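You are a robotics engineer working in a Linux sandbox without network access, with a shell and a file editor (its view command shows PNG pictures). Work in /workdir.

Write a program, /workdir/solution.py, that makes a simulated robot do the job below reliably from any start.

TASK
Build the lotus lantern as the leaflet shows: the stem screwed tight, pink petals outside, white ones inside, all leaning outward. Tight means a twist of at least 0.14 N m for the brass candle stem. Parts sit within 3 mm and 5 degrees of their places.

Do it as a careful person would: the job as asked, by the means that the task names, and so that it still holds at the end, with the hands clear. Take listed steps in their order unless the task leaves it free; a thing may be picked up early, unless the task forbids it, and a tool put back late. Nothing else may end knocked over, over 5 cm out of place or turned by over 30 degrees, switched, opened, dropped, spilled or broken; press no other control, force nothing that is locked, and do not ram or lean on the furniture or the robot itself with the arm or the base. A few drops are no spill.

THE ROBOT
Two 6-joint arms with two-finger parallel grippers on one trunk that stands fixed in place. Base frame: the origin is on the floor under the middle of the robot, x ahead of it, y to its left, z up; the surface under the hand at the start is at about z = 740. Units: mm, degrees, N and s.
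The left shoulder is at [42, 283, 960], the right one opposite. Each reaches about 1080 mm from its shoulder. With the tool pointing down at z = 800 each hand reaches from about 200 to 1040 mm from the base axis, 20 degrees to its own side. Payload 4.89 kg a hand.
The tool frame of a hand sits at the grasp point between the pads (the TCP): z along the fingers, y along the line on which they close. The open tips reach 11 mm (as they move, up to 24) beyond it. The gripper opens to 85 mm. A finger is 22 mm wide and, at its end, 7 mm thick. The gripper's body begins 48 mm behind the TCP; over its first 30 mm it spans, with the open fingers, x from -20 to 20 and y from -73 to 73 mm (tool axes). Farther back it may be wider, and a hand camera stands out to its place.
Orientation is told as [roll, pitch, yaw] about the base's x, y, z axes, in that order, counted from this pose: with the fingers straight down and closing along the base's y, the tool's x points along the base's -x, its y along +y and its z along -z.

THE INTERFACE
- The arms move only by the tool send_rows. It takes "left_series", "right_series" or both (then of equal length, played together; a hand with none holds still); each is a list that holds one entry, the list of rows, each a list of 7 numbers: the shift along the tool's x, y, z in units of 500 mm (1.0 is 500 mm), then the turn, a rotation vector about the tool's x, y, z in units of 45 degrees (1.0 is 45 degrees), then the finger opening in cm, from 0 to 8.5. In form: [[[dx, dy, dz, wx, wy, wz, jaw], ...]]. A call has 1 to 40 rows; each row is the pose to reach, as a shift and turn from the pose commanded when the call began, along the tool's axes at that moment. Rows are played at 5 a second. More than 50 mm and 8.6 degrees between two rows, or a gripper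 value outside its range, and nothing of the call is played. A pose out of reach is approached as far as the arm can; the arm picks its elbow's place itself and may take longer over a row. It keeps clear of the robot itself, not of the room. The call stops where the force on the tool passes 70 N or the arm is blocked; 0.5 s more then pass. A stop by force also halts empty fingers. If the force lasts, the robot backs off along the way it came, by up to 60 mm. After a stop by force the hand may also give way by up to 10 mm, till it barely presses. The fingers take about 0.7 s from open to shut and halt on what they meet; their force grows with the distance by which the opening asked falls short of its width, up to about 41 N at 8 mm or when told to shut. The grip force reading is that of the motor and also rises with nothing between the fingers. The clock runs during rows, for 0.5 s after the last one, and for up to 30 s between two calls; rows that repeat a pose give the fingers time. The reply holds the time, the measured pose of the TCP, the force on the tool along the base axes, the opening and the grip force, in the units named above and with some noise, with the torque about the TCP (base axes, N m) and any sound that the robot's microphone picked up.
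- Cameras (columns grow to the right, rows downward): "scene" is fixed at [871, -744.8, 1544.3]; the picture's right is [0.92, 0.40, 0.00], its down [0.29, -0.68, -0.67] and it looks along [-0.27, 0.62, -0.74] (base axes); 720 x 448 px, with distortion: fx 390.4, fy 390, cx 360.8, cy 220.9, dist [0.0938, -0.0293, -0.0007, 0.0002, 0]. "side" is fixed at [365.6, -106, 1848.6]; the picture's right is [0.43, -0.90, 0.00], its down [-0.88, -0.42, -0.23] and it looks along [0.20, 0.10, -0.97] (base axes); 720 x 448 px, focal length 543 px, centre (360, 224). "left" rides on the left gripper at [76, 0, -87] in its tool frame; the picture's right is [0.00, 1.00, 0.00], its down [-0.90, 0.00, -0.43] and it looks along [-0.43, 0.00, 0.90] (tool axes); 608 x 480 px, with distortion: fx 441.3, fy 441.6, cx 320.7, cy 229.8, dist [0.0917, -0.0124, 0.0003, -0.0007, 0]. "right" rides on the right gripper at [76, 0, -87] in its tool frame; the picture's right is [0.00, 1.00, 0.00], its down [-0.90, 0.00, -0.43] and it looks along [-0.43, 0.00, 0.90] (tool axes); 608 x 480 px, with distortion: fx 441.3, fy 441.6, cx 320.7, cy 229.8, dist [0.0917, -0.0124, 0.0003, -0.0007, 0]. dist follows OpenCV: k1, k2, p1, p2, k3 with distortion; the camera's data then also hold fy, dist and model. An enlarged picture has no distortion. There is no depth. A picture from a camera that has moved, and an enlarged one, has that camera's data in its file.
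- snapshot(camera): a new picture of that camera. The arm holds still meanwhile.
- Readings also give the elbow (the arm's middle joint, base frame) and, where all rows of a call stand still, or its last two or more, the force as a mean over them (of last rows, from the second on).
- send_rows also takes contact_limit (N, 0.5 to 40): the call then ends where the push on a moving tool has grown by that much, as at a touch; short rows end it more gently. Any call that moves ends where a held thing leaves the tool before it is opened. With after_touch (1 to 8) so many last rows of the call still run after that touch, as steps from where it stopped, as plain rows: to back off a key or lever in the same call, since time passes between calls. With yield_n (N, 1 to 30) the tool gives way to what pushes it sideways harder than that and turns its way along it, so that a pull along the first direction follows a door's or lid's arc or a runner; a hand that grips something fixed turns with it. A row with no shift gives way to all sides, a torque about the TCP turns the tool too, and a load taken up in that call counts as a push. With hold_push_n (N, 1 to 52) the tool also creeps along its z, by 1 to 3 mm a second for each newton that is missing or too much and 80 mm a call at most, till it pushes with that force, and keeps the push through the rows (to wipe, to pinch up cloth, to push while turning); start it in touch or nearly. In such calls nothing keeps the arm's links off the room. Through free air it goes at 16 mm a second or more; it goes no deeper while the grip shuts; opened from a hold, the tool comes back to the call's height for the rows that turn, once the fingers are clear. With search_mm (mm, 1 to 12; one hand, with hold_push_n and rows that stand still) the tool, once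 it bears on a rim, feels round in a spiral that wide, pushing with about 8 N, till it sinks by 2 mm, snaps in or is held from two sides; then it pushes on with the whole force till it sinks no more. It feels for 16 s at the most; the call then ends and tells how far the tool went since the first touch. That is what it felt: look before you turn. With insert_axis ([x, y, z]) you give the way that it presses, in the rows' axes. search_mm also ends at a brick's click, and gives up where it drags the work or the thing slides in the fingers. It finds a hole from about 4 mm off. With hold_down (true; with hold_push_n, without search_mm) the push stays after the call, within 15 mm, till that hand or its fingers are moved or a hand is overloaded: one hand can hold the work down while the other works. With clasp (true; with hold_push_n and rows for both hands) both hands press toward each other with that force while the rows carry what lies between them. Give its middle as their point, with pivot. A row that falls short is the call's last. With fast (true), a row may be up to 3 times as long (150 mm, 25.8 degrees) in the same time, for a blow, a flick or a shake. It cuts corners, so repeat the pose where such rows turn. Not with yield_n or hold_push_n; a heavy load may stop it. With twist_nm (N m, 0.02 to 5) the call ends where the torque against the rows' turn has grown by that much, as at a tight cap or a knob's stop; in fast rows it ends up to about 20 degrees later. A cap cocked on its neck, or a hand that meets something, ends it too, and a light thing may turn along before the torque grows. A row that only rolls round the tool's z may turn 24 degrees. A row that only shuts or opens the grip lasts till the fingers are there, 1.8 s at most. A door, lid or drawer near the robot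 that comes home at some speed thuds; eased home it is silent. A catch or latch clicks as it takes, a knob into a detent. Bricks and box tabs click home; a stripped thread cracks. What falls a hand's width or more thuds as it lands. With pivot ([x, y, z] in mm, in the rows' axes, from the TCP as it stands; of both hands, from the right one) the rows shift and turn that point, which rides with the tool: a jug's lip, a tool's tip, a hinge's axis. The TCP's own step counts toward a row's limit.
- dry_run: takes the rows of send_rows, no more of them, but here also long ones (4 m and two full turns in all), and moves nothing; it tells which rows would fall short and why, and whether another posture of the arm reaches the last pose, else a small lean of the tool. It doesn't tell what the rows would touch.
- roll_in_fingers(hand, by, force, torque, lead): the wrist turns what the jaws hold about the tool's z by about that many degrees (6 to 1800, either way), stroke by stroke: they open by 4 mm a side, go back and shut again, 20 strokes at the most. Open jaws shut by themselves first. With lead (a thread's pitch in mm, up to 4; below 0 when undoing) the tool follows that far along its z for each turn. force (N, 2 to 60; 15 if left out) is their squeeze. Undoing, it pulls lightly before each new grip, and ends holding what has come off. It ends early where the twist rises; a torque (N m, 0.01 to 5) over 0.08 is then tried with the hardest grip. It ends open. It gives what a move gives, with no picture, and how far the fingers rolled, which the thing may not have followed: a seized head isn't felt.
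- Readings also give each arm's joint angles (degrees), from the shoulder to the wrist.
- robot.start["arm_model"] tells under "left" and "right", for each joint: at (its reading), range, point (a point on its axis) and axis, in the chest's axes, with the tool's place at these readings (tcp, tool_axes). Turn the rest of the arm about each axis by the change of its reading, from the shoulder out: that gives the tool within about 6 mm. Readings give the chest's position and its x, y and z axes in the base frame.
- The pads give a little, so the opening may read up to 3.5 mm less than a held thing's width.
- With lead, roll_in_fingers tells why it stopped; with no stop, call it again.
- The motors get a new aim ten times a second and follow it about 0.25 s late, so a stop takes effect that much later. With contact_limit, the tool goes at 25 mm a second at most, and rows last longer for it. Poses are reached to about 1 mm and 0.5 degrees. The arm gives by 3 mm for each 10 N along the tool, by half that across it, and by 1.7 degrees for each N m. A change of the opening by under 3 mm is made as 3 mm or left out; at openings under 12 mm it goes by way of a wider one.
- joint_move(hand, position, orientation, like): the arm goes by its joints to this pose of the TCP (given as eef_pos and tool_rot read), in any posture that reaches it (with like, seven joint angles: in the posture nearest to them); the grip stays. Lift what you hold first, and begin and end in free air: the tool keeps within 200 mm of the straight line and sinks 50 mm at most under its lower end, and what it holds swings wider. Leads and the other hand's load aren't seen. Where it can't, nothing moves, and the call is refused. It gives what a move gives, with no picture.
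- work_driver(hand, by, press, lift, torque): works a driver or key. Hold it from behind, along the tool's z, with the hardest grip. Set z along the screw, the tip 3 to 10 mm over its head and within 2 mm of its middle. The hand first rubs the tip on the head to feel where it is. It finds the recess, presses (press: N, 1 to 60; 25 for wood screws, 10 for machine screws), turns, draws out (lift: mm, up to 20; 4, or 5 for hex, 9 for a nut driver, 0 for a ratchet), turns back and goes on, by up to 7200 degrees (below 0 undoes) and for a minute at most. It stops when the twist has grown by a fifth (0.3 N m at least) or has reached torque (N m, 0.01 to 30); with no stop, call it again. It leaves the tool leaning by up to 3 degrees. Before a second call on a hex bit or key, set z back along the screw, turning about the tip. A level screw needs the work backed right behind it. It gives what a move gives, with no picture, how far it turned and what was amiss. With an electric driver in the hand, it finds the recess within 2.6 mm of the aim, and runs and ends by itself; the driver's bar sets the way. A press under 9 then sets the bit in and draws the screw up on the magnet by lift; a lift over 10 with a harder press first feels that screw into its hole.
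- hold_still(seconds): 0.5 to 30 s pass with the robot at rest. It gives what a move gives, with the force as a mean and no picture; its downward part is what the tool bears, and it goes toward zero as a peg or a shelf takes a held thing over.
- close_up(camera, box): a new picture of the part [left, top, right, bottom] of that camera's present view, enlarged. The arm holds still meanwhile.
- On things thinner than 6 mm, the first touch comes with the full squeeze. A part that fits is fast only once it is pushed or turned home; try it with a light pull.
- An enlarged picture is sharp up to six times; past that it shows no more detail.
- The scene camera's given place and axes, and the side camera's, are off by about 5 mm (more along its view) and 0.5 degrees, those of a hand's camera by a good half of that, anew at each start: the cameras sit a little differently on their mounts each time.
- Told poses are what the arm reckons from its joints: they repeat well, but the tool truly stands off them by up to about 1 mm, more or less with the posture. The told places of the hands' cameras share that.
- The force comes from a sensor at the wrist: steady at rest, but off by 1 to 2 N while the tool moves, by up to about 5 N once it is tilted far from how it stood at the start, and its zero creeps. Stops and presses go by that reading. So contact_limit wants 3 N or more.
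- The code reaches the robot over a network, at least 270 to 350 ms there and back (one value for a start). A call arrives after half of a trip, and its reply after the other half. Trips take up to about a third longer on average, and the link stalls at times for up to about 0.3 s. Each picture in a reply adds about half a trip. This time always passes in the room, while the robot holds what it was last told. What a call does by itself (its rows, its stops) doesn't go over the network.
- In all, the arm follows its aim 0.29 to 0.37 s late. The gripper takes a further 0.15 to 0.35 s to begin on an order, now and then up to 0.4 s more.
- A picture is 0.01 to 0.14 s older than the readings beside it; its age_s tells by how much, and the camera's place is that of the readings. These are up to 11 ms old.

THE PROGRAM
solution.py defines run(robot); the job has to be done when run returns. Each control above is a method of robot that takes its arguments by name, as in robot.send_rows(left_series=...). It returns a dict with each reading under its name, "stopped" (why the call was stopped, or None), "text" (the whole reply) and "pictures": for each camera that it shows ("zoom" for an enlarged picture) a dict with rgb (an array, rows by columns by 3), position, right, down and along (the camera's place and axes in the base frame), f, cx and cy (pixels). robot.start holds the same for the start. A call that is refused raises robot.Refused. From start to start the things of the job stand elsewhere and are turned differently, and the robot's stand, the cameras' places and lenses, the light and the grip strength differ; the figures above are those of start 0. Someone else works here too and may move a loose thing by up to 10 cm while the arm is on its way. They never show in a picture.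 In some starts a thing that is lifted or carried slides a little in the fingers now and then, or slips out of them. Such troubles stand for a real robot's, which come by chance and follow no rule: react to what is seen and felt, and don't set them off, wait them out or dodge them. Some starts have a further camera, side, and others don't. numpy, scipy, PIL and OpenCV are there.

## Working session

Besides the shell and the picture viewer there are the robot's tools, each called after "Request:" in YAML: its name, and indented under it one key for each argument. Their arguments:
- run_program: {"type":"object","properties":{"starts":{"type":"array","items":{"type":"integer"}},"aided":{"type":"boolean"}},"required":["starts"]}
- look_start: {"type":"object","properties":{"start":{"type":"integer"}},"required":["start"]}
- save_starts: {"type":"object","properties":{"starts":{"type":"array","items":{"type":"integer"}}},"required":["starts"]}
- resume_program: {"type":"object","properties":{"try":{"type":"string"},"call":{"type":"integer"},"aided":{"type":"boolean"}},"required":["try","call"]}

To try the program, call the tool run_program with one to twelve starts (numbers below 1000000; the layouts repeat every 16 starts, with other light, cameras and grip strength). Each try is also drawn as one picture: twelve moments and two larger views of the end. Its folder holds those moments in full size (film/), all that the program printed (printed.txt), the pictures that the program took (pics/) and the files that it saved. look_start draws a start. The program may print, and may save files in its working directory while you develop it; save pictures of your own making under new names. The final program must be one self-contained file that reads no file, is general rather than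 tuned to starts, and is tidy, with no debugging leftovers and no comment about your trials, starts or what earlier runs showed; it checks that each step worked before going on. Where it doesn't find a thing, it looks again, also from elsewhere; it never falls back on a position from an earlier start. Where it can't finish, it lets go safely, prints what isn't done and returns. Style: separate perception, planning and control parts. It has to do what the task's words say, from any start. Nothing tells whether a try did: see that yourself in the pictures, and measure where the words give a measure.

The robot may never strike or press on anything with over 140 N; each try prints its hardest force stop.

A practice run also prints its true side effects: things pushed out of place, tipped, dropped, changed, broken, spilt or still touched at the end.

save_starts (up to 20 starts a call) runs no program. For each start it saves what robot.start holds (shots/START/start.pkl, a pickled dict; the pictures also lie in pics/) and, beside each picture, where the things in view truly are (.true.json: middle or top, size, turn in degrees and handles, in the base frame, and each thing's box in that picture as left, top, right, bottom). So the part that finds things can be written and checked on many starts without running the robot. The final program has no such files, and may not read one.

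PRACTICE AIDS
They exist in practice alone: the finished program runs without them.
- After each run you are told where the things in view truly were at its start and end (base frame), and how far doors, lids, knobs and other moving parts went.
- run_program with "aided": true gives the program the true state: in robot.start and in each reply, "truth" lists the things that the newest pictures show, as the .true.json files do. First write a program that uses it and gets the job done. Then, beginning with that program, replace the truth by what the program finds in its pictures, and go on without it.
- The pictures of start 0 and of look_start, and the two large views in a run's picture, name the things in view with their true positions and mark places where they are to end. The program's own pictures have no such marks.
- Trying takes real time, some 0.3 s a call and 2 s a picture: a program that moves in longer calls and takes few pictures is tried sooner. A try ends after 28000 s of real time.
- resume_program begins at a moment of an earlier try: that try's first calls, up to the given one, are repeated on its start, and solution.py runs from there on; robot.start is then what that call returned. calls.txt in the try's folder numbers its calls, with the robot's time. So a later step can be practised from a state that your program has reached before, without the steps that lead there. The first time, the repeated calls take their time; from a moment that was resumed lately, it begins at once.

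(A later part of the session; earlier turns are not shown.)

```bash
cd /workdir && cat src/30_vision.py src/37_check.py
```

```text
# ======================================================================================
# Perception: pictures and the fitting of shapes to them
# ======================================================================================

class View:
    """A picture from a hand's camera, with the pose and the opening of that hand."""

    def __init__(self, picture, hand, tool, opening, mount):
        self.rgb = picture["rgb"]
        self.hand, self.tool, self.opening = hand, tool, opening
        self.pose = tool @ mount
        self.focal = np.array([picture["f"], picture.get("fy", picture["f"])], float)
        self.centre = np.array([picture["cx"], picture["cy"]], float)
        self.distortion = np.array(picture.get("dist", np.zeros(5)), float)
        self.size = np.array(self.rgb.shape[1::-1])

    @property
    def eye(self):
        return self.pose[:3, 3]

    def project(self, points):
        local = (np.atleast_2d(points) - self.eye) @ self.pose[:3, :3]
        x, y = np.clip(local[:, :2] / np.maximum(local[:, 2:], 1e-3), -2, 2).T
        k1, k2, p1, p2, k3 = self.distortion
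        r2 = x * x + y * y
        bulge = np.minimum(r2, 1.2)
        gain = 1 + k1 * bulge + k2 * bulge ** 2 + k3 * bulge ** 3
        return self.centre + self.focal * np.c_[x * gain + 2 * p1 * x * y + p2 * (r2 + 2 * x * x),
                                                y * gain + p1 * (r2 + 2 * y * y) + 2 * p2 * x * y]

    def rays(self, pixels):
        flat = (np.atleast_2d(pixels) - self.centre) / self.focal
        flat = cv2.undistortPoints(flat[:, None], np.eye(3), self.distortion)[:, 0]
        return unit(np.c_[flat, np.ones(len(flat))] @ self.pose[:3, :3].T)

    def on_level(self, pixels, z):
        """The points at height z that these pixels show."""
        rays = self.rays(pixels)
        return self.eye + rays * ((z - self.eye[2]) / np.minimum(rays[:, 2:], -0.05))

    def scale(self, point):
        """Pixels per mm at a point."""
        return self.focal[0] / max((point - self.eye) @ self.pose[:3, 2], 1.0)

    def contains(self, pixels, margin=0):
        return np.all((pixels >= margin) & (pixels <= self.size - 1 - margin), axis=-1)

    def behind_fingers(self, points):
        to_tool = inverse(self.tool)
        return blocked_by(finger_boxes(self.opening) + [[-1.0], [1.0]],
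                          transform(to_tool, self.eye), transform(to_tool, points))

    def sees(self, points, margin=3):
        return self.contains(self.project(points), margin) & ~self.behind_fingers(points)

    def sample(self, image, pixels):
        """The image's values at an array (rows, columns, 2) of pixels."""
        pixels = pixels.astype(np.float32)
        return cv2.remap(image, pixels[..., 0], pixels[..., 1], cv2.INTER_LINEAR,
                         borderMode=cv2.BORDER_REPLICATE)

    @cached_property
    def layers(self):
        """The pictures in which the parts' edges show best."""
        rgb = self.rgb.astype(np.float32)
        red, green, blue = cv2.split(rgb)
        glare = 2 * np.maximum(np.minimum(red, green) - 205, 0)
        return {"green": green, "blue": blue, "colour": 100 * np.log(rgb + 25),
                "greyness": 600 * blue / (red + green + blue + 12) - glare}

    @cached_property
    def slopes(self):
        """How fast the colour changes: the products xx, xy and yy of its gradient."""
        image = cv2.GaussianBlur(self.layers["colour"], (0, 0), 1.0)
        x, y = (cv2.Sobel(image, -1, *order) / 8 for order in ((1, 0), (0, 1)))
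        return np.dstack([np.mean(a * b, axis=2) for a, b in ((x, x), (x, y), (y, y))])

    @cached_property
    def clear(self):
        """1 where the picture shows the room, 0 where the hand's own fingers may be."""
        mask = np.ones(self.rgb.shape[:2], np.uint8)
        for low, high in finger_boxes(self.opening) + [[-1.5], [1.5]]:
            corners = self.project(transform(self.tool, box_corners(low, high)))
            cv2.fillConvexPoly(mask, cv2.convexHull(corners.astype(np.int32)), 0)
        return mask

    @cached_property
    def colours(self):
        """The picture divided by the colour of the grey table, which undoes the colour cast."""
        pixels = grid(np.arange(4, self.size[0], 8), np.arange(4, self.size[1], 8))
        spots = self.on_level(pixels, TABLE_Z)
        seen = self.rgb[pixels[:, 1], pixels[:, 0]].astype(float) + 1
        greyish = ((self.clear[pixels[:, 1], pixels[:, 0]] > 0)
                   & (seen.min(axis=1) > 0.72 * seen.max(axis=1)) & (seen.max(axis=1) > 30))
        central = greyish & np.all(np.abs(spots[:, :2] - [660, -80]) < [240, 450], axis=1)
        chosen = seen[central if central.sum() > 150 else greyish]
        if len(chosen) == 0:
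            chosen = seen
        level = chosen.mean(axis=1, keepdims=True)
        grey = np.median(chosen / level, axis=0) * np.median(level)
        return cv2.GaussianBlur((self.rgb / grey).astype(np.float32), (0, 0), 0.6)


def blocked_by(boxes, eye, points):
    """Which of the lines from the eye to the points pass through one of the boxes."""
    rays = points - eye
    rays = np.where(np.abs(rays) < 1e-9, 1e-9, rays)[:, None, None]
    crossings = (boxes - eye) / rays
    enter = crossings.min(axis=2).max(axis=2)
    leave = crossings.max(axis=2).min(axis=2)
    return np.any((enter < leave) & (enter < 1) & (leave > 0), axis=1)


@dataclass
class Matches:
    """Edge points of a shape and where one view shows them."""
    view: View
    points: np.ndarray
    pixels: np.ndarray
    normals: np.ndarray
    weight: np.ndarray
    expected: float

    def errors(self, pose, bleed=0.0):
        """In pixels.  `bleed` is how far blur makes the bright side of the main edges grow."""
        return np.sum((self.view.project(transform(pose, self.points)) - self.pixels)
                      * self.normals, axis=1) - bleed * (self.weight == 1)


def match_edges(view, shape, pose, reach, hidden=None):
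    """Look for each visible edge point within `reach` mm to either side of where it should be."""
    edges = shape.edges(transform(inverse(pose), view.eye))
    points = transform(pose, edges.points)
    usable = edges.visible & view.sees(points)
    if hidden is not None:
        usable &= ~hidden(points, view.eye)
    if not usable.any():
        return Matches(view, np.zeros((0, 3)), np.zeros((0, 2)), np.zeros((0, 2)), np.zeros(0), 0)
    points, weight = points[usable], edges.weight[usable]
    pixels = view.project(points)
    normals = unit(view.project(points + 0.1 * edges.brighter[usable] @ pose[:3, :3].T) - pixels)
    scale = view.scale(points.mean(axis=0))
    limit = max(reach * scale, 1.5)
    steps = np.arange(-np.ceil(limit) - 3, np.ceil(limit) + 3.1, 0.5)
    lines = pixels[:, None] + steps[:, None] * normals[:, None]
    beside = normals[:, None, ::-1] * [1, -1] * np.clip(0.4 * scale, 0.5, 2.0)
    image = view.layers[shape.layer]
    profile = sum(view.sample(image, lines + k * beside) for k in (-1, 0, 1)) / 3
    slope = 2 * ndimage.gaussian_filter1d(profile, 1.5, axis=1, order=1)
    if slope.ndim == 3:                 # any change of colour will do, whichever way
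        slope = np.linalg.norm(slope, axis=2)
    score = slope * np.exp(-0.7 * (steps / limit) ** 2) * (np.abs(steps) <= limit)
    best = np.clip(score.argmax(axis=1), 1, len(steps) - 2)
    before, peak, after = (slope[np.arange(len(best)), best + k] for k in (-1, 0, 1))
    offset = steps[best] + 0.25 * np.clip((before - after)
                                          / np.minimum(before - 2 * peak + after, -1e-6), -2, 2)
    strong = np.percentile(peak[weight == weight.max()], 70)
    found = peak > np.maximum(2.0, np.where(weight == 1, 0.3, 0.08) * strong)
    return Matches(view, edges.points[usable][found], (pixels + offset[:, None] * normals)[found],
                   normals[found], weight[found], float(weight.sum()))


def edge_strengths(view, slopes, shape, pose, shifts):
    """For each shift from a pose, how clearly (-1 to 1) each visible edge point shows."""
    edges = shape.edges(transform(inverse(pose), view.eye))
    points, beside = (transform(pose, edges.points + step * edges.brighter) for step in (0, 0.1))
    usable = edges.visible & view.sees(points)
    if not usable.any():
        return np.zeros((len(shifts), 0))
    pixels = view.project(points[usable])
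    x, y = unit(view.project(beside[usable]) - pixels).T
    moves = view.project(pose[:3, 3] + shifts) - view.project(pose[:3, 3])
    xx, xy, yy = np.moveaxis(view.sample(slopes, pixels + moves[:, None]), 2, 0)
    return ((xx - yy) * (x * x - y * y) + 4 * xy * x * y) / (xx + yy + 2.2)


def solve_robustly(errors, weights, tolerances, spread, start, rounds=3):
    """Parameters near zero (by `spread`) that make the errors small; outliers count little."""
    values, spread = np.array(start, float), np.asarray(spread, float)
    for _ in range(rounds):
        now = errors(values)
        slopes = np.array([errors(values + 0.01 * step) - now
                           for step in np.eye(len(values))]).T / 0.01
        trust = weights / (tolerances ** 2 + now ** 2)
        information = slopes.T @ (slopes * trust[:, None]) + np.diag(spread ** -2)
        values -= np.linalg.solve(information, slopes.T @ (trust * now) + values / spread ** 2)
    return values, information


def motion_of(values):
    """The small motion given by a shift and a rotation vector."""
    return pose_of(values[:3], turn(values[3:6]))


@dataclass
class Fit:
    pose: np.ndarray
    support: float          # share of the expected edges that were found in their place
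    evidence: float         # weighted number of those edges
    values: np.ndarray


def fit_shape(shape, views, guess, frame, spread, reaches, hidden=None):
    """Move a shape from `guess` until its edges lie on those in the views.

    `spread` tells how far it may shift along and turn about the axes of `frame`."""
    local = inverse(frame) @ guess

    def pose_at(values):
        return frame @ motion_of(values) @ local

    values, matches, scales = np.zeros(7), [], None
    for reach in reaches:
        matches = [match_edges(view, shape, pose_at(values), reach, hidden) for view in views]
        weights = np.concatenate([m.weight for m in matches])
        if len(weights) < 8:
            return Fit(guess, 0.0, 0.0, values)
        scales = np.concatenate([np.full(len(m.weight), m.view.scale(guess[:3, 3]))
                                 for m in matches])
        values, _ = solve_robustly(
            lambda v: np.concatenate([m.errors(pose_at(v), v[6]) for m in matches]),
            0.25 * weights, np.maximum(0.35, 0.25 * reach * scales), [*spread, 0.3], values,
            rounds=2)
    errors = np.concatenate([m.errors(pose_at(values), values[6]) for m in matches])
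    evidence = float(weights @ np.exp(-0.5 * (errors / (0.4 + shape.slack * scales)) ** 2))
    return Fit(pose_at(values), evidence / sum(m.expected for m in matches), evidence, values)
# ======================================================================================
# Perception: the whole scene, and second looks at single things
# ======================================================================================

def surroundings(part):
    """Points that a picture of the part should hold."""
    return part.middle + 1.2 * (part.cloud - part.middle)


def find_again(views, scene, part):
    """A part about where it was last seen or left, if the views bear that out; else None."""
    near = views_of(views, part.cloud[::4], 3)
    if not near:
        return None
    if part.tipped:
        found = fit_turned(near, part)
    elif part.kind in ROUND:
        found = fit_round(part.kind, near, part.pose)
    else:
        found = fit_widely(near, part, scene.screen())
    good = found.support > 0.4 and any(looks_like(found, view) for view in near)
    return found if good else None


def candidates(kind, views, scene, former, thorough):
    """Parts of a kind that the views show, or None."""
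    if kind in PETAL:
        yield from find_petals(kind, views, scene, thorough)
    else:
        yield find_turned(kind, views, scene) if thorough else find_round(kind, views, scene)
    for part in former:
        if part.kind == kind and not any(same_part(part, other) for other in scene.loose):
            yield find_again(views, scene, part)


def find_parts(views, scene, former=(), thorough=False):
    """Add the missing parts to a scene; `former` are hints.

    A thorough search also tries the attitudes that a fall may end in; it needs close views."""
    for kind in SHAPE:
        new = (part for part in candidates(kind, views, scene, former, thorough) if part
               and not any(same_part(part, other) for other in scene.built + scene.loose))
        for part in itertools.islice(new, scene.missing(kind)):
            scene.loose.append(part)
    scene.outline_ground()


def suspect_spots(views, scene, last_trouble):
    """Where missing parts may lie, the likeliest place first; no two lie close together."""
    spots = odd_spots(views, scene, 25, 12)
    if last_trouble is not None:
        spots.insert(4, np.r_[last_trouble[:2], TABLE_Z + 18])
        ranks = np.arange(len(spots)) + np.linalg.norm(spots - spots[4], axis=1) / 20
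        spots = [spots[i] for i in np.argsort(ranks)]
    return [spot for i, spot in enumerate(spots)
            if all(np.linalg.norm(spot - other) > 45 for other in spots[:i])]


def refit_base(views, scene, *others, about=None):
    """The base again, by its free slots, if it is close to where it was."""
    behind_parts = scene.screen(*others)
    taken = np.array([scene.seat(place)[:3, 3] for place in scene.filled if place[0] in PETAL]
                     + [np.zeros(3)])

    def hidden(points, eye):
        return behind_parts(points, eye) | (cdist(points[:, :2], taken[:, :2]).min(axis=1) < 11)

    def fit_from(guess):
        return fit_shape(BASE, views, guess, guess if about is None else about,
                         [3, 3, 0.2, 0.01, 0.01, 1.0], (2.5, 1.5, 1, 0.6), hidden)

    fit = fit_from(scene.base)
    if fit.support < 0.8 and len(views) == 1 and about is None:
        fit = max(fit, fit_from(darkest_slots(views[0], scene.base, 9, 24)),
                  key=lambda fit: fit.support)
    return fit


def track_base(views, scene):
    """The base wherever it now is, turned so that the petals that were set keep their slots."""
    petals = [(fit_seated(views, scene, place), place)
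              for place in scene.filled if place[0] in PETAL]
    fit = refit_base(views, scene)
    by_slots = fit.support > 0.45 and fit.evidence > 12
    by_petals = sum(part.support > 0.35 and gap_between(part.pose, scene.seat(place))[0] < 4
                    for part, place in petals) > max(1, len(petals) / 2)
    if by_petals or by_slots:
        return scene.base if by_petals or gap_between(fit.pose, scene.base)[0] < 3 else fit.pose
    base = find_base(views)
    if base is None:
        return None

    def agreement(turned):
        moved = replace(scene, base=turned)
        return (sum(fit_seated(views, moved, place).support
                    for place in scene.filled if place[0] in PETAL)
                - gap_between(turned, scene.base)[1] / 1000)
    return max((base @ pose_of(rotation=turn_z(60 * k)) for k in range(6)), key=agreement)


def fit_near(views, part, spread, hidden=None, reaches=(4, 3, 2, 1, 0.6)):
    """A petal again, close to where it is thought to be.  `spread`: shifts, then turns."""
    frame = pose_of(part.middle, part.pose[:3, :3])
    fit = fit_shape(PETAL[part.kind], views, part.pose, frame, spread, reaches, hidden)
    return Part(part.kind, fit.pose, fit.support)


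def fit_rings(views, part, spread, axes=np.eye(3)):
    """A round part in close views.  Its rings are easily mixed up, so it takes several guesses.

    `spread`: shifts along the `axes`, then tilts about the first two."""
    steps = grid(*([0, -3, 3, -6, 6] if free >= 3 else [0] for free in spread[:3]))
    best = Part(part.kind, part.pose, 0.0)
    for step in sorted(steps, key=np.linalg.norm):
        guess = shifted(part.pose, axes @ step)
        fit = fit_shape(RINGS[part.kind], views, guess, pose_of(guess[:3, 3], axes),
                        [*spread, 0.01], (3, 2, 1, 0.6))
        if fit.support > best.support + 0.03:
            best = Part(part.kind, fit.pose, fit.support)
        if best.support > 0.76:
            break
    return best


def fit_widely(views, part, hidden=None):
    """Like fit_near(), but for a petal that may have tipped or slid a good deal."""
    best = fit_near(views, part, (3, 3, 3, 5, 3, 3), hidden)
    if best.support < 0.65:
        frame = pose_of(part.middle, part.pose[:3, :3])
        steps = np.diag([7, 7, 7, 14, 14, 14])
        for step in (*steps, *-steps, 2 * steps[3], -2 * steps[3]):
            guess = Part(part.kind, frame @ motion_of(step) @ inverse(frame) @ part.pose)
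            fit = fit_near(views, guess, (6, 6, 6, 12, 12, 12), hidden, (7, 5, 3, 2, 1, 0.6))
            if fit.support > best.support + 0.03:
                best = fit
    return best


def refit_loose(view, scene, part):
    """A loose part in a close view; None if it isn't about where it was."""
    if part.kind in ROUND:
        found = (fit_turned([view], part) if part.tipped
                 else fit_rings([view], part, (4, 4, 0.2, 0.01, 0.01)))
        return found if found.support > SURE else None
    hidden = scene.screen(*(other for other in scene.loose if other is not part))
    found = fit_petal(part.kind, [view], part.pose, (4, 4, 0.8, 2, 3, 4), (4, 3, 2, 1, 0.6),
                      hidden=hidden)
    if found.support < 0.62:
        freer = fit_widely([view], part, hidden)        # glare can mislead it as to the depth
        if found.support < 0.45 or freer.support > found.support + 0.13:
            found = freer
    return found if found.support > 0.45 else None


def fit_seated(views, scene, place):
    """A part in its place in the lantern."""
    part = Part(place[0], scene.seat(place))
    if part.kind in ROUND:
        return fit_rings(views, part, (2, 2, 3, 1, 1))
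    others = replace(scene, filled=[other for other in scene.filled if other != place])
    return fit_near(views, part, (2, 2, 2, 4, 2, 2), others.screen())


def review_places(views, scene):
    """Update which places are filled.  A petal that stands askew counts as loose again."""
    for kind in SHAPE:
        for place in places_of(kind):
            filled = place in scene.filled
            if (ON_TOP.get(kind), 0) in scene.filled or (kind == "stem" and not filled):
                continue                # it is covered, or has yet to be tightened
            part = fit_seated(views, scene, place)
            seated = part.support > (0.4 if filled else SURE) and is_seated(part, scene, place)
            if seated and not filled:
                scene.filled.append(place)
                scene.loose = [other for other in scene.loose if not same_part(other, part)]
            elif filled and not seated:
                scene.filled.remove(place)
                scene.loose.append(part)


def is_on_stud(part, scene):
    return part.kind == "stem" and np.linalg.norm((part.pose - scene.base)[:2, 3]) < 5


def is_seated(part, scene, place):
    """Whether a part stands in its place, within what a picture can tell."""
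    offset = inverse(scene.seat(place, lean=0)) @ part.pose
    if part.kind in ROUND:
        return np.linalg.norm(offset[:2, 3]) < 3 and -6 < offset[2, 3] < 2.8
    return (np.all(np.abs(offset[:3, 3]) < [3.5, 3.5, 3.0]) and abs(pitch_of(offset)) < 7
            and abs(offset[0, 2]) < np.sin(np.radians(5)))
```

```bash
cd /workdir && cat src/35_find.py
```

```text
# ======================================================================================
# Perception: finding the things on the table
# ======================================================================================

MAP_CORNER, MAP_STEP, MAP_CELLS = np.array([150.0, -760.0]), 2.0, (500, 720)
SURE, DOUBTFUL = 0.55, 0.48             # the support of a fit that needs no, or a, second thought


def map_point(cells):
    return MAP_CORNER + MAP_STEP * np.asarray(cells, float)


def top_view(view, z):
    """What a view shows at height z, as a map with x down its rows; and where it shows it."""
    rows, columns = (np.arange(n // 10 + 2) * 10 - 5.5 for n in MAP_CELLS)
    spots = map_point(grid(rows, columns))
    pixels = view.project(np.c_[spots, np.full(len(spots), z)]).astype(np.float32)
    pixels = cv2.resize(pixels.reshape(len(rows), len(columns), 2), None, fx=10, fy=10)
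    pixels = np.ascontiguousarray(pixels[10:-10, 10:-10])
    seen = cv2.remap(view.clear, pixels[..., 0], pixels[..., 1], cv2.INTER_NEAREST)
    return view.sample(view.colours, pixels), seen > 0


def greenness(colours):
    red, green, blue = cv2.split(colours)
    return np.clip(8 * (green - np.maximum(red, blue)) / (red + green + blue + 0.2), 0, 0.5) * 2


def warmth(colours):
    """Near 0 for the table, 0.5 for wood, more for brass and amber."""
    red, green, blue = cv2.split(colours)
    return np.clip((red - blue) / (red + 0.1), 0, 1) * (green > 0.9 * blue)


def brassiness(colours):
    """Brass is warm, or white with glare."""
    return np.maximum(warmth(colours), np.clip(2 * (colours[..., 1] - 1.3), 0, 0.8))


def paleness(colours):
    return np.log(colours.min(axis=2) + 0.2)


def pinkness(colours):
    red, green, blue = cv2.split(colours)
    return (np.minimum(red, 1.5 * blue - 0.5 * green) + blue - 2 * green) / (red + blue + 0.1)


def roughness(colours):
    image = np.log(colours + 0.2)
    steps = np.hypot(cv2.Sobel(image, -1, 1, 0), cv2.Sobel(image, -1, 0, 1)).mean(axis=2)
    return steps / (steps + 0.3)


def mosaic(views, z, measure):
    """A measure of colour over the table, averaged over the views that show each place."""
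    maps = [top_view(view, z) for view in views]
    count = sum(seen.astype(np.float32) for _, seen in maps)
    return sum(measure(colours) * seen for colours, seen in maps) / np.maximum(count, 1), count > 0


def masked_mean(values, seen, kernel):
    kernel = kernel.astype(np.float32) / kernel.sum()
    seen = seen.astype(np.float32)
    share = cv2.filter2D(seen, -1, kernel, borderType=cv2.BORDER_CONSTANT)
    total = cv2.filter2D(values * seen, -1, kernel, borderType=cv2.BORDER_CONSTANT)
    return total / np.maximum(share, 0.05), share


def disc_spots(values, seen, radius, count):
    """The places where a disc of this radius stands out most from its surroundings."""
    reach = int((radius + 12) / MAP_STEP)
    distance = MAP_STEP * np.hypot(*np.mgrid[-reach:reach + 1, -reach:reach + 1])
    inside, share = masked_mean(values, seen, distance < radius - 1)
    around, _ = masked_mean(values, seen, (distance > radius + 4) & (distance < radius + 12))
    score = (inside - around) * np.clip(2.5 * share - 1, 0, 1)
    spots = []
    for _ in range(count):
        cell = np.unravel_index(score.argmax(), score.shape)
        spots.append(map_point(cell))
        cv2.circle(score, (int(cell[1]), int(cell[0])), int(radius / MAP_STEP), -9.0, -1)
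    return spots


def views_of(views, points, most=4):
    """The nearest views that show most of these points."""
    showing = [view for view in views if view.sees(points).mean() > 0.6]
    return sorted(showing, key=lambda view: -view.scale(points[0]))[:most]


def fit_base(views, guess, reaches=(3, 2, 1, 0.6), hidden=None):
    return fit_shape(BASE, views, guess, guess, [6, 6, 0.3, 0.01, 0.01, 5], reaches, hidden)


def darkest_slots(view, guess, shift, twist):
    """The pose, within this shift and twist of the guess, that puts the slots on dark spots."""
    shifts = grid(span(-shift, shift, 1.5), span(-shift, shift, 1.5), [0])
    poses = [guess @ pose_of(rotation=turn_z(angle)) for angle in span(-twist, twist, 2)]
    points = np.array([transform(pose, BASE.slots) for pose in poses])[:, None] + shifts[:, None]
    pixels = view.project(points.reshape(-1, 3)).reshape(len(poses), -1, 2)
    green, sigma = view.layers["green"], max(0.6, view.scale(guess[:3, 3]))
    darkness = ((cv2.GaussianBlur(green, (0, 0), sigma) + 5)
                / (cv2.GaussianBlur(green, (0, 0), 6 * sigma) + 5))
    score = np.where(view.contains(pixels), np.minimum(view.sample(darkness, pixels), 1), 1)
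    score = score.reshape(points.shape[:3]).sum(axis=2)
    angle, spot = np.unravel_index(score.argmin(), score.shape)
    return shifted(poses[angle], shifts[spot])


def find_base(views):
    """The green disc; its slots tell how it is turned, but for steps of 60 degrees."""
    fits = []
    for spot in disc_spots(*mosaic(views, BASE_TOP, greenness), BASE_RADIUS, 3):
        guess = pose_of([*spot, BASE_TOP])
        fits += [fit_base([view], darkest_slots(view, guess, 15, 30), (2, 1.5, 1))
                 for view in views_of(views, transform(guess, BASE.slots), 2)]
    best = max(fits, key=lambda fit: fit.evidence, default=None)
    return best.pose if best and best.support > 0.3 else None


def calibrate(views, base):
    """Each hand camera's true mount and the base's pose, or None if too few slots show."""
    hands = sorted({view.hand for view in views})
    spread = np.r_[10, 10, 10, np.tile([2, 2, 5, 0.3, 0.3, 0.3], len(hands)),
                   np.tile([0.2] * 3, len(views))]

    def mount_at(values, hand):
        at = 3 + 6 * hands.index(hand)
        return CAMERA_MOUNT @ motion_of(values[at:at + 6])

    def base_at(values):
        return shifted(base @ pose_of(rotation=turn_z(values[2])), [values[0], values[1], 0])

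    def place_views(values):
        for view, wobble in zip(views, values[3 + 6 * len(hands):].reshape(-1, 3)):
            view.pose = shifted(view.tool @ mount_at(values, view.hand), wobble)

    def errors(values):
        place_views(values)
        return np.concatenate([m.errors(base_at(values)) for m in matches])

    matches = []
    for view in views:
        guess = darkest_slots(view, base, 18, 4)
        fit = fit_shape(BASE, [view], guess, guess, [5, 5, 5, 0.3, 0.3, 3], (3, 2, 1, 0.6))
        if fit.support > 0.5:
            matches.append(match_edges(view, BASE, fit.pose, 0.6))
    if any(sum(m.view.hand == hand for m in matches) < 2 for hand in hands):
        return None
    weights = np.concatenate([m.weight for m in matches])
    values = np.zeros(len(spread))
    for tolerance in (10.0, 2.0, 0.4):
        values, _ = solve_robustly(errors, 0.25 * weights, tolerance, spread, values, rounds=2)
    place_views(values)
    return {hand: mount_at(values, hand) for hand in hands}, base_at(values)


def best_placing(values, template, angles):
    """Where and how turned a template of weights, given by (ahead, aside), best meets a map."""
    step = 2 * MAP_STEP
    offsets = step * np.stack(np.mgrid[-42:43, -62:63], -1)
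    values = np.ascontiguousarray(values[::2, ::2], np.float32)
    placings = []
    for angle in angles:
        weights = template(*np.moveaxis(offsets @ turn_z(angle)[:2, :2], -1, 0))
        score = cv2.filter2D(values, -1, np.float32(weights), borderType=cv2.BORDER_CONSTANT)
        cell = np.unravel_index(score.argmax(), score.shape)
        placings.append((score[cell] * step ** 2, map_point(2 * np.array(cell)), angle))
    return max(placings, key=lambda placing: placing[0])


def find_leaflet(views, base):
    """The long pale edge with which the leaflet stands on the table, behind the base."""
    def edge(ahead, aside):
        along = np.abs(aside) < LEAFLET.HALF_WIDTH
        paper = along & (ahead > 0) & (ahead < 16)
        table = ((along & (ahead < 0) & (ahead > -16))
                 | (~along & (np.abs(aside) < 245) & (np.abs(ahead) < 16)))
        return paper / paper.sum() - table / table.sum()

    def paper(colours):
        return np.clip(colours.min(axis=2) - 1, 0, 0.6)

    values, _ = mosaic(views, TABLE_Z, paper)
    values[:int((base[0, 3] - MAP_CORNER[0]) / MAP_STEP)] = 0
    _, spot, angle = best_placing(values, edge, span(-24, 24, 2))
    guess = pose_of([*spot, TABLE_Z], turn_z(angle))
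    fit = fit_shape(LEAFLET, views, guess, guess, [8, 25, 0.1, 0.01, 0.01, 3], (14, 10, 6, 3))
    return fit.pose if fit.support > 0.25 else None


def woodenness(colours):
    """1 for a board, 0 for a petal that may lie on one, -1 for anything else."""
    red, green, blue = cv2.split(colours)
    wood = (red > 0.8) & (blue < 0.72 * red) & (blue > 0.33 * red) & (green < 0.93 * red)
    petal = (pinkness(colours) > 0.06) | (colours.min(axis=2) > 1.4)
    return np.where(petal, 0.0, np.where(wood, 1.0, -1.0))


def find_racks(views):
    """The wooden boards, as (shape, pose)."""
    values, _ = mosaic(views, RACK_TOP, woodenness)
    racks = []
    for _ in RACKS:
        placings = [(*best_placing(values, shape.covers, np.arange(-90, 90, 5)), shape)
                    for shape in RACKS]
        score, spot, angle, shape = max(placings, key=lambda placing: placing[0])
        if score < 15000:
            break
        guess = pose_of([*spot, RACK_TOP], turn_z(angle))
        cell = (spot - MAP_CORNER) / MAP_STEP
        cv2.circle(values, (int(cell[1]), int(cell[0])), int(130 / MAP_STEP), -1.0, -1)
        fit = fit_shape(shape, views, guess, guess, [6, 6, 0.1, 0.01, 0.01, 3], (8, 5, 2.5))
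        racks.append((shape, fit.pose))
    return racks


def fit_round(kind, views, guess):
    fit = fit_shape(ROUND[kind], views, guess, guess, [6, 6, 1, 0.01, 0.01, 0.01], (5, 3, 2, 1.5))
    return Part(kind, fit.pose, fit.support)


def find_round(kind, views, scene):
    """The stem, liner or tealight where it stands on the table, on a board or on the base."""
    shape, found = ROUND[kind], []
    measure = {"stem": brassiness, "liner": warmth, "tealight": paleness}[kind]
    for floor in (TABLE_Z, RACK_TOP, BASE_TOP):
        top = floor + shape.height
        for spot in disc_spots(*mosaic(views, top, measure), shape.radius, 14):
            guess = pose_of([*spot, top])
            near = views_of(views, transform(guess, shape.cloud))
            if (near and scene.floor(guess[:3, 3])[0] == floor
                    and not scene.off_limits(guess[:3, 3], near[0].eye)):
                part = fit_round(kind, near, guess)
                found += [part] if any(looks_like(part, view) for view in near) else []
        best = max(found, key=lambda part: part.support, default=None)
        if best and best.support > 0.58:
            return best
    return None


def odd_spots(views, scene, radius, count):
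    """Places where the views show something of this size that is none of the known parts."""
    def paint(points, margin, value):
        points = (points[:, None, :2] + circle(margin, count=12)[:, :2]).reshape(-1, 2)
        cells = np.int32((points - MAP_CORNER) / MAP_STEP)
        cv2.fillConvexPoly(unknown, cv2.convexHull(cells[:, ::-1].copy()), value)

    values, seen = mosaic(views, TABLE_Z + 18, roughness)
    unknown = np.zeros(seen.shape, np.uint8)
    paint(scene.ground[:, 0], 60, 1)
    for part in scene.built + scene.loose:
        paint(part.cloud, 7, 0)
    if scene.leaflet is not None:
        paint(transform(scene.leaflet, box_corners([0, -LEAFLET.HALF_WIDTH, 0],
                                                   [LEAFLET.DEPTH, LEAFLET.HALF_WIDTH, 0])), 6, 0)
    return [np.r_[spot, TABLE_Z + 18] for spot in disc_spots(values * unknown, seen, radius, count)]


def fit_turned(views, part):
    """A round part in any attitude; one that stands on an end is taken to stand straight."""
    free = 3.0 if abs(part.pose[2, 2]) < 0.95 else 0.01
    fit = fit_shape(TURNED[part.kind], views, part.pose, pose_of(part.middle),
                    (3, 3, 2, free, free, 2 * free), (4, 3, 2, 1, 0.6))
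    return Part(part.kind, fit.pose, fit.support)


def turned_guesses(kind, views, scene):
    """The poses, on an end, on its side or leaning, that suit a round part best."""
    shape, guesses = ROUND[kind], []
    rotations = [turn_z(yaw) @ turn_x(tilt)
                 for tilt, step in ((0, 360), (180, 360), (shape.tilt_on_side, 15), (26, 30))
                 for yaw in range(0, 360, step)]
    blurred = [cv2.GaussianBlur(view.slopes, (0, 0), 1.6) for view in views]
    spots = scene.spots(40, -60)
    for spot in spots[np.mean([view.sees(spots + 20 * UP) for view in views], axis=0) > 0.7]:
        steps = span(-20, 20, 3.2 / views[0].scale(spot))
        square = grid(steps, steps, [0])
        floors = scene.floor(spot + square)
        for floor, rotation in itertools.product(set(floors), rotations):
            pose, shifts = shape.resting(rotation, floor), square[floors == floor]
            pose = shifted(pose, (spot - Part(kind, pose).middle) * [1, 1, 0])
            scores = np.hstack([edge_strengths(view, slopes, TURNED[kind], pose, shifts)
                                for view, slopes in zip(views, blurred)]).sum(axis=1)
            guesses.append((scores.max(), Part(kind, shifted(pose, shifts[scores.argmax()]))))
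    return [guess for _, guess in sorted(guesses, key=lambda guess: -guess[0])[:16]]


def find_turned(kind, views, scene):
    """The stem, liner or tealight in close views from several sides, however it lies."""
    best, most_proof = None, 10.0 * len(views)
    for guess in turned_guesses(kind, views, scene):
        part = fit_turned(views, guess)
        strengths = np.hstack([edge_strengths(view, view.slopes, TURNED[kind], part.pose,
                                              np.zeros((1, 3))) for view in views])
        proof = np.sum(strengths - 0.33)
        if proof > most_proof and any(looks_like(part, view) for view in views):
            best, most_proof = part, proof
    return best


def fit_petal(kind, views, guess, spread, reaches=(5, 3, 2, 1), pivot=None, hidden=None):
    """`spread`: shifts across, along and up, then pitch, roll and yaw about the pivot."""
    across = unit(guess[:3, 0] * [1, 1, 0])
    frame = pose_of(transform(guess, PETAL[kind].waist if pivot is None else pivot),
                    np.c_[across, np.cross(UP, across), UP])
    fit = fit_shape(PETAL[kind], views, guess, frame, spread, reaches, hidden)
    return Part(kind, fit.pose, fit.support)


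def glass_blobs(view, kind):
    """Outlines of the patches that may be a petal's glass, whole and sharply bounded."""
    if kind == "pink":
        values, levels = pinkness(view.colours), (0.05, 0.09, 0.14)
    else:
        values, levels = paleness(view.colours), np.arange(-0.3, 1.0, 0.09)
    edge = cv2.erode(view.clear, np.ones((5, 5)), borderValue=0) == 0
    blobs = []
    for level in levels:
        mask = cv2.morphologyEx((values > level).astype(np.uint8), cv2.MORPH_OPEN, np.ones((3, 3)))
        for contour in cv2.findContours(mask, cv2.RETR_LIST, cv2.CHAIN_APPROX_NONE)[0]:
            area = -cv2.contourArea(contour, oriented=True)
            if area < 150 or edge[contour[:, 0, 1], contour[:, 0, 0]].mean() > 0.12:
                continue
            moments = cv2.moments(contour)
            centre = np.array([moments["m10"], moments["m01"]]) / moments["m00"]
            spot = view.on_level(centre, TABLE_Z + 20)[0]
            solidity = area / cv2.contourArea(cv2.convexHull(contour))
            if 450 < area / view.scale(spot) ** 2 < 6500 and solidity > 0.8:
                blobs.append((solidity * area ** 0.08, centre, spot, contour))
    kept = []
    for blob in sorted(blobs, key=lambda blob: -blob[0]):
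        if all(np.linalg.norm(blob[2] - other[2]) > 8 for other in kept):
            kept.append(blob)
    return [blob[1:] for blob in kept]


@dataclass
class Attitude:
    """A way in which a petal may lie or stand, and how far a fit may stray from it."""
    name: str
    pose: np.ndarray
    spread: tuple


@lru_cache(maxsize=None)
def fallen_attitudes(kind):
    return [Attitude("any", PETAL[kind].resting(turn_x(pitch) @ turn_z(roll), TABLE_Z + lift),
                     (8, 8, 6, 12, 20, 10))
            for pitch in range(-170, 190, 20) for roll in (0, -40, 40) for lift in (0, 22, 50)]


@lru_cache(maxsize=None)
def usual_attitudes(kind):
    shape = PETAL[kind]
    flat, propped, standing = (turn_x(pitch) for pitch in (*shape.rests, -RESTING_LEAN))
    return [Attitude("flat", shape.resting(flat), (6, 6, 0.2, 0.3, 0.3, 8)),
            Attitude("propped", shape.resting(propped), (6, 6, 0.2, 1.5, 1.5, 8)),
            Attitude("on board", shape.resting(flat, RACK_TOP), (6, 6, 0.2, 0.3, 0.3, 8)),
            Attitude("standing", shape.resting(standing, TABLE_Z + 5), (6, 6, 0.2, 1, 0.5, 8))]


def likelihood(part, attitude, scene):
    """The petal's support, less where it would hang in the air or be sunk into something."""
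    floor = scene.floor(part.cloud)
    gaps = part.cloud[:, 2] - floor
    if attitude.name == "standing":
        return part.support * (floor[0] > TABLE_Z)
    if attitude.name == "on board":
        return part.support * (0.95 if np.mean(floor > TABLE_Z) > 0.7 else 0.0)
    hanging = attitude.name == "propped" and floor.max() == TABLE_Z
    return part.support * (0.85 if hanging else 1) * (0.8 if np.mean(gaps < -6) > 0.06 else 1)


def petal_guesses(view, kind, centre, contour, attitudes, count):
    """The poses whose outlines look most like this blob."""
    shape = PETAL[kind]
    inside = np.zeros(view.rgb.shape[:2], np.uint8)
    cv2.drawContours(inside, [contour], -1, 1, -1)
    distance = (cv2.distanceTransform(inside, cv2.DIST_L2, 3)
                + cv2.distanceTransform(1 - inside, cv2.DIST_L2, 3))
    outline = (shape.wire + 1.5 * shape.inward)[::2]
    middle = np.average(shape.rim * [0, 1, 1], axis=0, weights=shape.rim[:, 0])
    yaws = np.array([turn_z(angle) for angle in range(0, 360, 6)])
    guesses = []
    for attitude in attitudes:
        rotations = yaws @ attitude.pose[:3, :3]
        anchor = view.on_level(centre, transform(attitude.pose, middle)[2])[0]
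        points = anchor + (outline - middle) @ rotations.transpose(0, 2, 1)
        pixels = view.project(points.reshape(-1, 3)).reshape(len(yaws), -1, 2)
        misfit = np.minimum(view.sample(distance, pixels) / view.scale(anchor), 6).mean(axis=1)
        for i in np.flatnonzero((misfit <= np.roll(misfit, 1)) & (misfit < np.roll(misfit, -1))):
            guesses.append((misfit[i], attitude,
                            pose_of(anchor - rotations[i] @ middle, rotations[i])))
    return [guess[1:] for guess in sorted(guesses, key=lambda g: g[0])[:count] if guess[0] < 4]


def same_part(a, b):
    """Whether two finds lie so much upon each other that they must be one part."""
    gaps = np.linalg.norm(a.cloud[::3, None, :2] - b.cloud[None, ::2, :2], axis=2)
    return a.kind == b.kind and np.mean(gaps.min(axis=1) < 6) > 0.6


def explains(part, view, pixel):
    hull = cv2.convexHull(view.project(part.cloud).astype(np.float32))
    depth = cv2.pointPolygonTest(hull, tuple(map(float, pixel)), True)
    return depth > 6 * view.scale(part.middle)


def find_petals(kind, views, scene, thorough=False):
    """The petals of one colour that the views show, other than those already in the scene."""
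    known, found = scene.built + scene.loose, []
    blobs = [(view, *blob) for view in views for blob in glass_blobs(view, kind)]
    blobs.sort(key=lambda blob: np.linalg.norm(blob[1] - blob[0].centre) / blob[0].focal[0])
    for view, centre, spot, contour in blobs:
        sure = known + [part for part in found if part.support > SURE]
        if scene.off_limits(spot, view.eye) or any(explains(part, view, centre) for part in sure):
            continue
        guesses = petal_guesses(view, kind, centre, contour, usual_attitudes(kind), 7)
        if thorough:
            guesses += petal_guesses(view, kind, centre, contour, fallen_attitudes(kind), 12)
        tries = []
        for attitude, guess in guesses:
            near = views_of(views, transform(guess, PETAL[kind].cloud[::4]), 3 + thorough) or [view]
            part = fit_petal(kind, near, guess, attitude.spread,
                             pivot=None if attitude.name == "any" else np.zeros(3))
            tries.append(Part(kind, part.pose, likelihood(part, attitude, scene)))
        best = max(tries, key=lambda part: part.support, default=None)
        if best and best.support > 0.33 and looks_like(best, view):
            found.append(best)
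    kept = []
    for part in sorted(found, key=lambda part: -part.support):
        if not any(same_part(part, other) for other in known + kept):
            kept.append(part)
    return kept


def looks_like(part, view):
    """Whether the middle of a part has the colour of its kind."""
    if part.kind in PETAL:
        spots = PETAL[part.kind].rim[3:-3] * [0, 1, 1]
    else:
        spots = circle(ROUND[part.kind].radius / 2, count=12)
    colours = view.sample(view.colours, view.project(transform(part.pose, spots))[None])
    pink, warm, brassy = (np.median(measure(colours)) for measure in (pinkness, warmth, brassiness))
    return {"pink": pink > 0.06, "white": pink < 0.06 and warm < 0.3, "stem": brassy > 0.5,
            "liner": warm > 0.45, "tealight": pink < 0.06 and warm < 0.3}[part.kind]
```

```bash
cd /workdir && cat src/40_room.py src/50_body.py
```

```text
# ======================================================================================
# Planning: keeping clear of things on the way
# ======================================================================================

FAR = 40.0                              # a clearance that is plenty
TRAVEL_CLEARANCE, NARROW_PASSAGE = 18.0, 4.0
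LEAST_LEEWAY = 3.0
ROW_SHIFT, ROW_TURN = 46.0, 8.2
PARKINGS = np.array([[480.0, 450.0, 1050.0], [620.0, 620.0, 1200.0], [330.0, 600.0, 1120.0]])


def parkings(hand):
    """Where an idle hand may rest, the nearest place first."""
    return [pose_of(place * [1, SIDE[hand], 1], TOOL_DOWN) for place in PARKINGS]


@dataclass
class Load:
    """A part in a hand, with its pose in the tool frame and the width that the fingers feel."""
    kind: str
    pose: np.ndarray
    width: float

    def cloud(self, tool):
        return transform(tool @ self.pose, SHAPE[self.kind].cloud)

    def tool_for(self, pose):
        return pose @ inverse(self.pose)


def figure_of(kinematics, tool, opening, load=None):
    """An arm as balls (x, y, z, radius), for the other arm to keep off."""
    hand = transform(tool, hand_points(round(opening))[0])
    balls = [np.c_[hand, np.full(len(hand), 3.0)]]
    posture = kinematics.solve(tool)
    if posture:
        balls.append(np.c_[posture.balls, posture.radii + 10])
    if load:
        cloud = load.cloud(tool)
        balls.append(np.c_[cloud, np.zeros(len(cloud))])
    return np.concatenate(balls)


class Room:
    """What an arm has to keep off: the things of a scene, and perhaps the other arm."""

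    def __init__(self, scene, without=(), figure=np.zeros((0, 4))):
        parts = [part for part in scene.built + scene.loose if part not in without]
        drums = [part for part in parts if part.kind in ROUND and not part.tipped]
        self.drums = np.array([(*scene.base[:2, 3], BASE_RADIUS, BASE_TOP)]
                              + [(*part.pose[:2, 3], ROUND[part.kind].radius, part.pose[2, 3])
                                 for part in drums])
        self.racks = [(inverse(pose), np.r_[shape.half, 0]) for shape, pose in scene.racks]
        self.to_leaflet = None if scene.leaflet is None else inverse(scene.leaflet)
        others = np.concatenate([part.cloud for part in parts if part not in drums]
                                + [np.zeros((1, 3))])
        self.points = np.concatenate([others, figure[:, :3]])
        self.radii = np.concatenate([np.full(len(others), 0.5), figure[:, 3]])
        self.tree = cKDTree(self.points)

    def solid_distances(self, points):
        """From the base, the round parts, the boards, the leaflet, the wall and the next desk."""
        x, y, z = points.T
        gaps = [np.maximum(cdist(points[:, :2], self.drums[:, :2]) - self.drums[:, 2],
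                           z[:, None] - self.drums[:, 3]).min(axis=1),
                np.maximum(WORK_HALF_SIZE[1] - np.abs(y - WORK_MIDDLE[1]), z - TABLE_Z - 70)]
        gaps += [box_distances(transform(to_rack, points), -half - 100 * UP, half)
                 for to_rack, half in self.racks]
        if self.to_leaflet is not None:
            x, y, z = transform(self.to_leaflet, points).T
            depth, _, height = LEAFLET.TOP
            face = (z * depth - x * height) / np.hypot(depth, height)
            gaps += [np.max([face, np.abs(y) - LEAFLET.HALF_WIDTH, z - height], axis=0) - 4,
                     LEAFLET.WALL - x]
        return np.min(gaps, axis=0)

    def distances(self, points):
        return np.minimum(self.solid_distances(points), self.tree.query(points)[0] - 2)

    def distance_to(self, cloud):
        return self.distances(cloud).min()

    def clearance(self, kinematics, tool, opening, load=None):
        """The least gap around the arm, the hand and its load; negative where they don't fit.

        The fingers' ends may go close to things and right down to the table, the rest may not."""
        posture = kinematics.solve(tool)
        if posture is None or posture.leeway < 0:
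            return -FAR
        points, slim = hand_points(round(opening))
        hand, boxes = transform(tool, points), gripper_boxes(opening)
        local = transform(inverse(tool), self.points)
        near = box_distances(local, boxes.min(axis=(0, 1)), boxes.max(axis=(0, 1))) < FAR + self.radii
        hand[slim, 2] += 4
        gaps = [np.minimum(self.solid_distances(hand), hand[:, 2] - TABLE_Z) - 3 * ~slim,
                box_distances(local[near, None], boxes[:, 0], boxes[:, 1])
                - self.radii[near, None] - 3 * ~SLIM_BOXES,
                np.minimum(self.solid_distances(posture.balls), posture.balls[:, 2] - TABLE_Z)
                - posture.radii - 8,
                (cdist(posture.balls, self.points) - self.radii).min(axis=1) - posture.radii - 8]
        if load:
            cloud = load.cloud(tool)
            gaps += [self.distance_to(cloud), cloud[:, 2] - TABLE_Z]
        return min(np.min(gap, initial=FAR) for gap in gaps)

    def clearance_along(self, kinematics, tools, opening, load=None, enough=0.0):
        """The least clearance at these poses; it gives up at the first one below `enough`."""
        least = FAR
        for tool in tools:
            least = min(least, self.clearance(kinematics, tool, opening, load))
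            if least < enough:
                break
        return least


def line(start, goal, step=ROW_SHIFT):
    """Evenly spaced poses on the shortest way from `start` (left out) to `goal`."""
    distance, angle = gap_between(start, goal)
    count = int(max(1, np.ceil(distance / step), np.ceil(angle / ROW_TURN)))
    return [blend(start, goal, (k + 1) / count) for k in range(count)]


def glide(kinematics, start, goal):
    """Like line(), but the wrist rolls the way round that its range allows.  None if it can't."""
    ends = [kinematics.solve(pose) for pose in (start, goal)]
    if None in ends:
        return None
    swing = unit(np.cross(start[:3, 2], goal[:3, 2])) * angle_between(start[:3, 2], goal[:3, 2])
    count = len(line(start, goal))
    while count < 150:
        path = [start]
        for share in np.arange(1, count + 1) / count:
            pose = pose_of(start[:3, 3] + share * (goal - start)[:3, 3],
                           turn(share * swing) @ start[:3, :3])
            posture = kinematics.solve(pose)
            if posture is None:
                return None
            roll = ends[0].roll + share * (ends[1].roll - ends[0].roll)
            path.append(pose @ pose_of(rotation=turn_z((roll - posture.roll) * kinematics.mirror[1])))
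        excess = max(gap_between(a, b)[1] for a, b in zip(path, path[1:])) / ROW_TURN
        if excess <= 1:
            return path[1:-1] + [goal]
        count = int(np.ceil(count * excess))
    return None


def raised(pose, height):
    return shifted(pose, max(0.0, height - pose[2, 3]) * UP)


def ways_between(kinematics, start, goal):
    """Paths that go up, across and down to the goal, the lowest first."""
    ends = [[raised(start, height), raised(goal, height)]
            for height in (0, *(TABLE_Z + np.array([130, 170, 220, 290, 400])))]
    bent = [[a, pose_of([520, (a + b)[1, 3] / 2, max(a[2, 3], b[2, 3])], blend(a, b, 0.5)[:3, :3]), b]
            for a, b in ends[3:]]
    for corners in ends + bent:
        path = []
        for a, b in zip([start] + corners, corners + [goal]):
            leg = [] if max(gap_between(a, b)) < 0.1 else glide(kinematics, a, b)
            if leg is None:
                break
            path += path[-1:] * bool(leg) + leg
        else:
            yield path or [goal]


def route(room, kinematics, start, goal, opening, load=None):
    """The lowest way to the goal that is well clear, else the widest one; None if there is none."""
    at_start, at_goal = (room.clearance(kinematics, pose, opening, load) for pose in (start, goal))
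    if at_goal < 0:
        return None
    plenty = min(TRAVEL_CLEARANCE, at_start - 2, at_goal - 2)
    widest, best = min(NARROW_PASSAGE, plenty), None
    for path in ways_between(kinematics, start, goal):
        between = [blend(a, b, 0.5) for a, b in zip([start] + path, path)]
        clearance = room.clearance_along(kinematics, path + between, opening, load, widest)
        if clearance >= plenty:
            return path
        if clearance > widest + (best is not None):
            widest, best = clearance, path
    return best


def camera_tool(target, bearing, dip, distance, mount=CAMERA_MOUNT):
    """The tool pose from which a hand's camera looks at a target, along this bearing and dip."""
    along = np.cos(np.radians(dip)) * heading(bearing) - np.sin(np.radians(dip)) * UP
    right = heading(bearing + 90)
    camera = pose_of(target - distance * along, np.c_[right, np.cross(along, right), along])
    return camera @ inverse(mount)

# ======================================================================================
# Control: moving the arms and taking pictures
# ======================================================================================

ROWS_PER_CALL = 40
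TOUCH = 4.0                             # N
WIDTH_TOLERANCE = 2.5
DELICATE = ("liner", "tealight")        # held with about half the force


class Setback(Exception):
    """A step went wrong in a way that a new look and a new try may mend."""


class Arm:
    """What is known of one arm: where it is told to be, where it is, and what it feels."""

    def __init__(self, hand, start):
        self.hand = hand
        self.kinematics = Kinematics(hand, start["arm_model"][hand],
                                     np.array(start["chest position"], float))
        self.mount = CAMERA_MOUNT
        self.read(start)
        self.aim = self.tool
        self.opening = min(self.width, WIDE_OPEN)
        self.load = None

    def read(self, reply):
        angles = Rotation.from_euler("xyz", reply[self.hand + "_tool_rot"], degrees=True)
        self.tool = pose_of(reply[self.hand + "_eef_pos"], angles.as_matrix() @ TOOL_DOWN)
        self.width = float(reply[self.hand + "_width"])
        self.force = np.array(reply[self.hand + "_ft_force"], float)
        self.torque = np.array(reply[self.hand + "_ft_torque"], float)

    @property
    def gap(self):
        """How far apart the fingers stand."""
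        return self.load.width if self.load else self.opening

    @property
    def held(self):
        """The pose of the part in the hand."""
        return self.tool @ self.load.pose

    def can_follow(self, path):
        """Whether the poses are in reach, and the wrist needn't unwind between two of them."""
        postures = [self.kinematics.solve(pose) for pose in [self.aim] + path]
        rolls = [posture.roll for posture in postures if posture]
        return all(postures[1:]) and np.abs(np.diff(rolls)).max(initial=0) < 90

    def row(self, pose):
        step = inverse(self.aim) @ pose
        return [*map(float, step[:3, 3] / 500), *map(float, turn_vector(step[:3, :3]) / 45),
                float(np.clip(self.opening, 0, WIDE_OPEN)) / 10]


class Body:
    """The robot's controls in terms of poses."""

    def __init__(self, robot):
        self.robot = robot
        self.arms = {hand: Arm(hand, robot.start) for hand in HANDS}
        self.reply = robot.start

    def take_in(self, reply):
        self.reply = reply
        for arm in self.arms.values():
            arm.read(reply)

    def play(self, paths, settle=0, **options):
        """Lead the hands along their paths together.

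        With options that ask for a stop, it tells whether one came; other stops are setbacks."""
        if not all(self.arms[hand].can_follow(path) for hand, path in paths.items()):
            raise Setback("a pose is out of reach")
        length = max(map(len, paths.values())) + settle
        rest = {self.arms[hand]: path + path[-1:] * (length - len(path))
                for hand, path in paths.items()}
        while any(rest.values()):
            count = min(self.rows_that_fit(arm, path) for arm, path in rest.items())
            series = {arm.hand + "_series": [[arm.row(pose) for pose in path[:count]]]
                      for arm, path in rest.items()}
            self.take_in(self.robot.send_rows(**series, **options))
            stopped = self.reply["stopped"]
            short = any(np.any(np.array(gap_between(arm.tool, path[count - 1])) > [10, 5])
                        for arm, path in rest.items())
            for arm, path in rest.items():
                arm.aim = arm.tool if stopped or short else path[count - 1]
                del path[:count]
            self.check_loads()
            if stopped and options:
                return True
            if stopped or short:
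                raise Setback(stopped or "an arm fell short of its aim")
        return False

    def check_loads(self):
        for arm in self.arms.values():
            if arm.load and abs(arm.width - arm.load.width) > WIDTH_TOLERANCE:
                kind, arm.load = arm.load.kind, None
                raise Setback(f"the {NAMES[kind]} left the {arm.hand} hand")

    @staticmethod
    def rows_that_fit(arm, path):
        """How many of these poses one call can take; a row can't turn by more than half a turn."""
        fits = [gap_between(arm.aim, pose)[1] < 172 for pose in path[:ROWS_PER_CALL]]
        return (fits + [False]).index(False)

    def move(self, hand, goal, step=ROW_SHIFT, settle=0):
        self.play({hand: line(self.arms[hand].aim, goal, step)}, settle)

    def line_up(self, hand, goal, tolerance):
        """Move to the goal, and mend what the readings show to be missing."""
        arm = self.arms[hand]
        self.move(hand, goal, step=15, settle=1)
        for _ in range(3):
            arm.aim = arm.tool
            if np.linalg.norm(np.cross((goal - arm.tool)[:3, 3], UP)) < tolerance:
                break
            self.move(hand, goal, settle=1)

    def feel_way(self, hand, goal, gentle=8.0, force=TOUCH):
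        """Move slowly to the goal, the last mm more so.  Tells whether a touch ended it."""
        start = self.arms[hand].aim
        distance = gap_between(start, goal)[0]
        if distance < gentle + 2:
            path = line(start, goal, 1.5)
        else:
            knee = blend(start, goal, 1 - gentle / distance)
            path = line(start, knee, 4.0) + line(knee, goal, 1.5)
        return self.play({hand: path}, contact_limit=force)

    def set_fingers(self, hand, opening):
        arm = self.arms[hand]
        arm.opening = opening
        self.move(hand, arm.aim)

    def grasp(self, hand, load):
        """Shut on a part, and check by the width that it is between the fingers."""
        arm = self.arms[hand]
        self.set_fingers(hand, load.width - 4 if load.kind in DELICATE else 0)
        if abs(arm.width - load.width) > WIDTH_TOLERANCE:
            raise Setback(f"the fingers shut to {arm.width:.0f} mm on the {NAMES[load.kind]}")
        arm.load = replace(load, width=arm.width)

    def release(self, hand, play=RELEASE_PLAY):
        arm = self.arms[hand]
        arm.load = None
        self.set_fingers(hand, min(arm.width + play, WIDE_OPEN))

    def roll(self, hand, **options):
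        """Turn a screwed part stroke by stroke.  Tells whether it stopped by itself."""
        arm = self.arms[hand]
        arm.load = None
        self.take_in(self.robot.roll_in_fingers(hand=hand, force=20, **options))
        arm.aim, arm.opening = arm.tool, arm.width
        return bool(self.reply["stopped"])

    def look(self, hand, points=None):
        """A picture from a hand's camera; given points, an enlarged one that holds them all."""
        arm = self.arms[hand]
        if points is None:
            picture = self.robot.snapshot(camera=hand)["pictures"][hand]
        else:
            picture = self.robot.close_up(camera=hand,
                                          box=self.frame_for(hand, points))["pictures"]["zoom"]
        axes = Rotation.from_matrix(np.c_[picture["right"], picture["down"], picture["along"]])
        tool = pose_of(arm.tool[:3, 3], axes.as_matrix() @ CAMERA_MOUNT[:3, :3].T)
        return View(picture, hand, tool, min(arm.width + 1, WIDE_OPEN), arm.mount)

    def frame_for(self, hand, points):
        arm = self.arms[hand]
        whole = View(self.robot.start["pictures"][hand], hand, arm.tool, arm.width, arm.mount)
        pixels = np.clip(whole.project(points), 0, whole.size)
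        low, high = pixels.min(axis=0), pixels.max(axis=0)
        size = whole.size * np.clip(np.max((high - low) / whole.size), 0.2, 1.0)
        corner = np.clip((low + high - size) / 2, 0, whole.size - size)
        return [int(v) for v in np.r_[corner, corner + size]]
```

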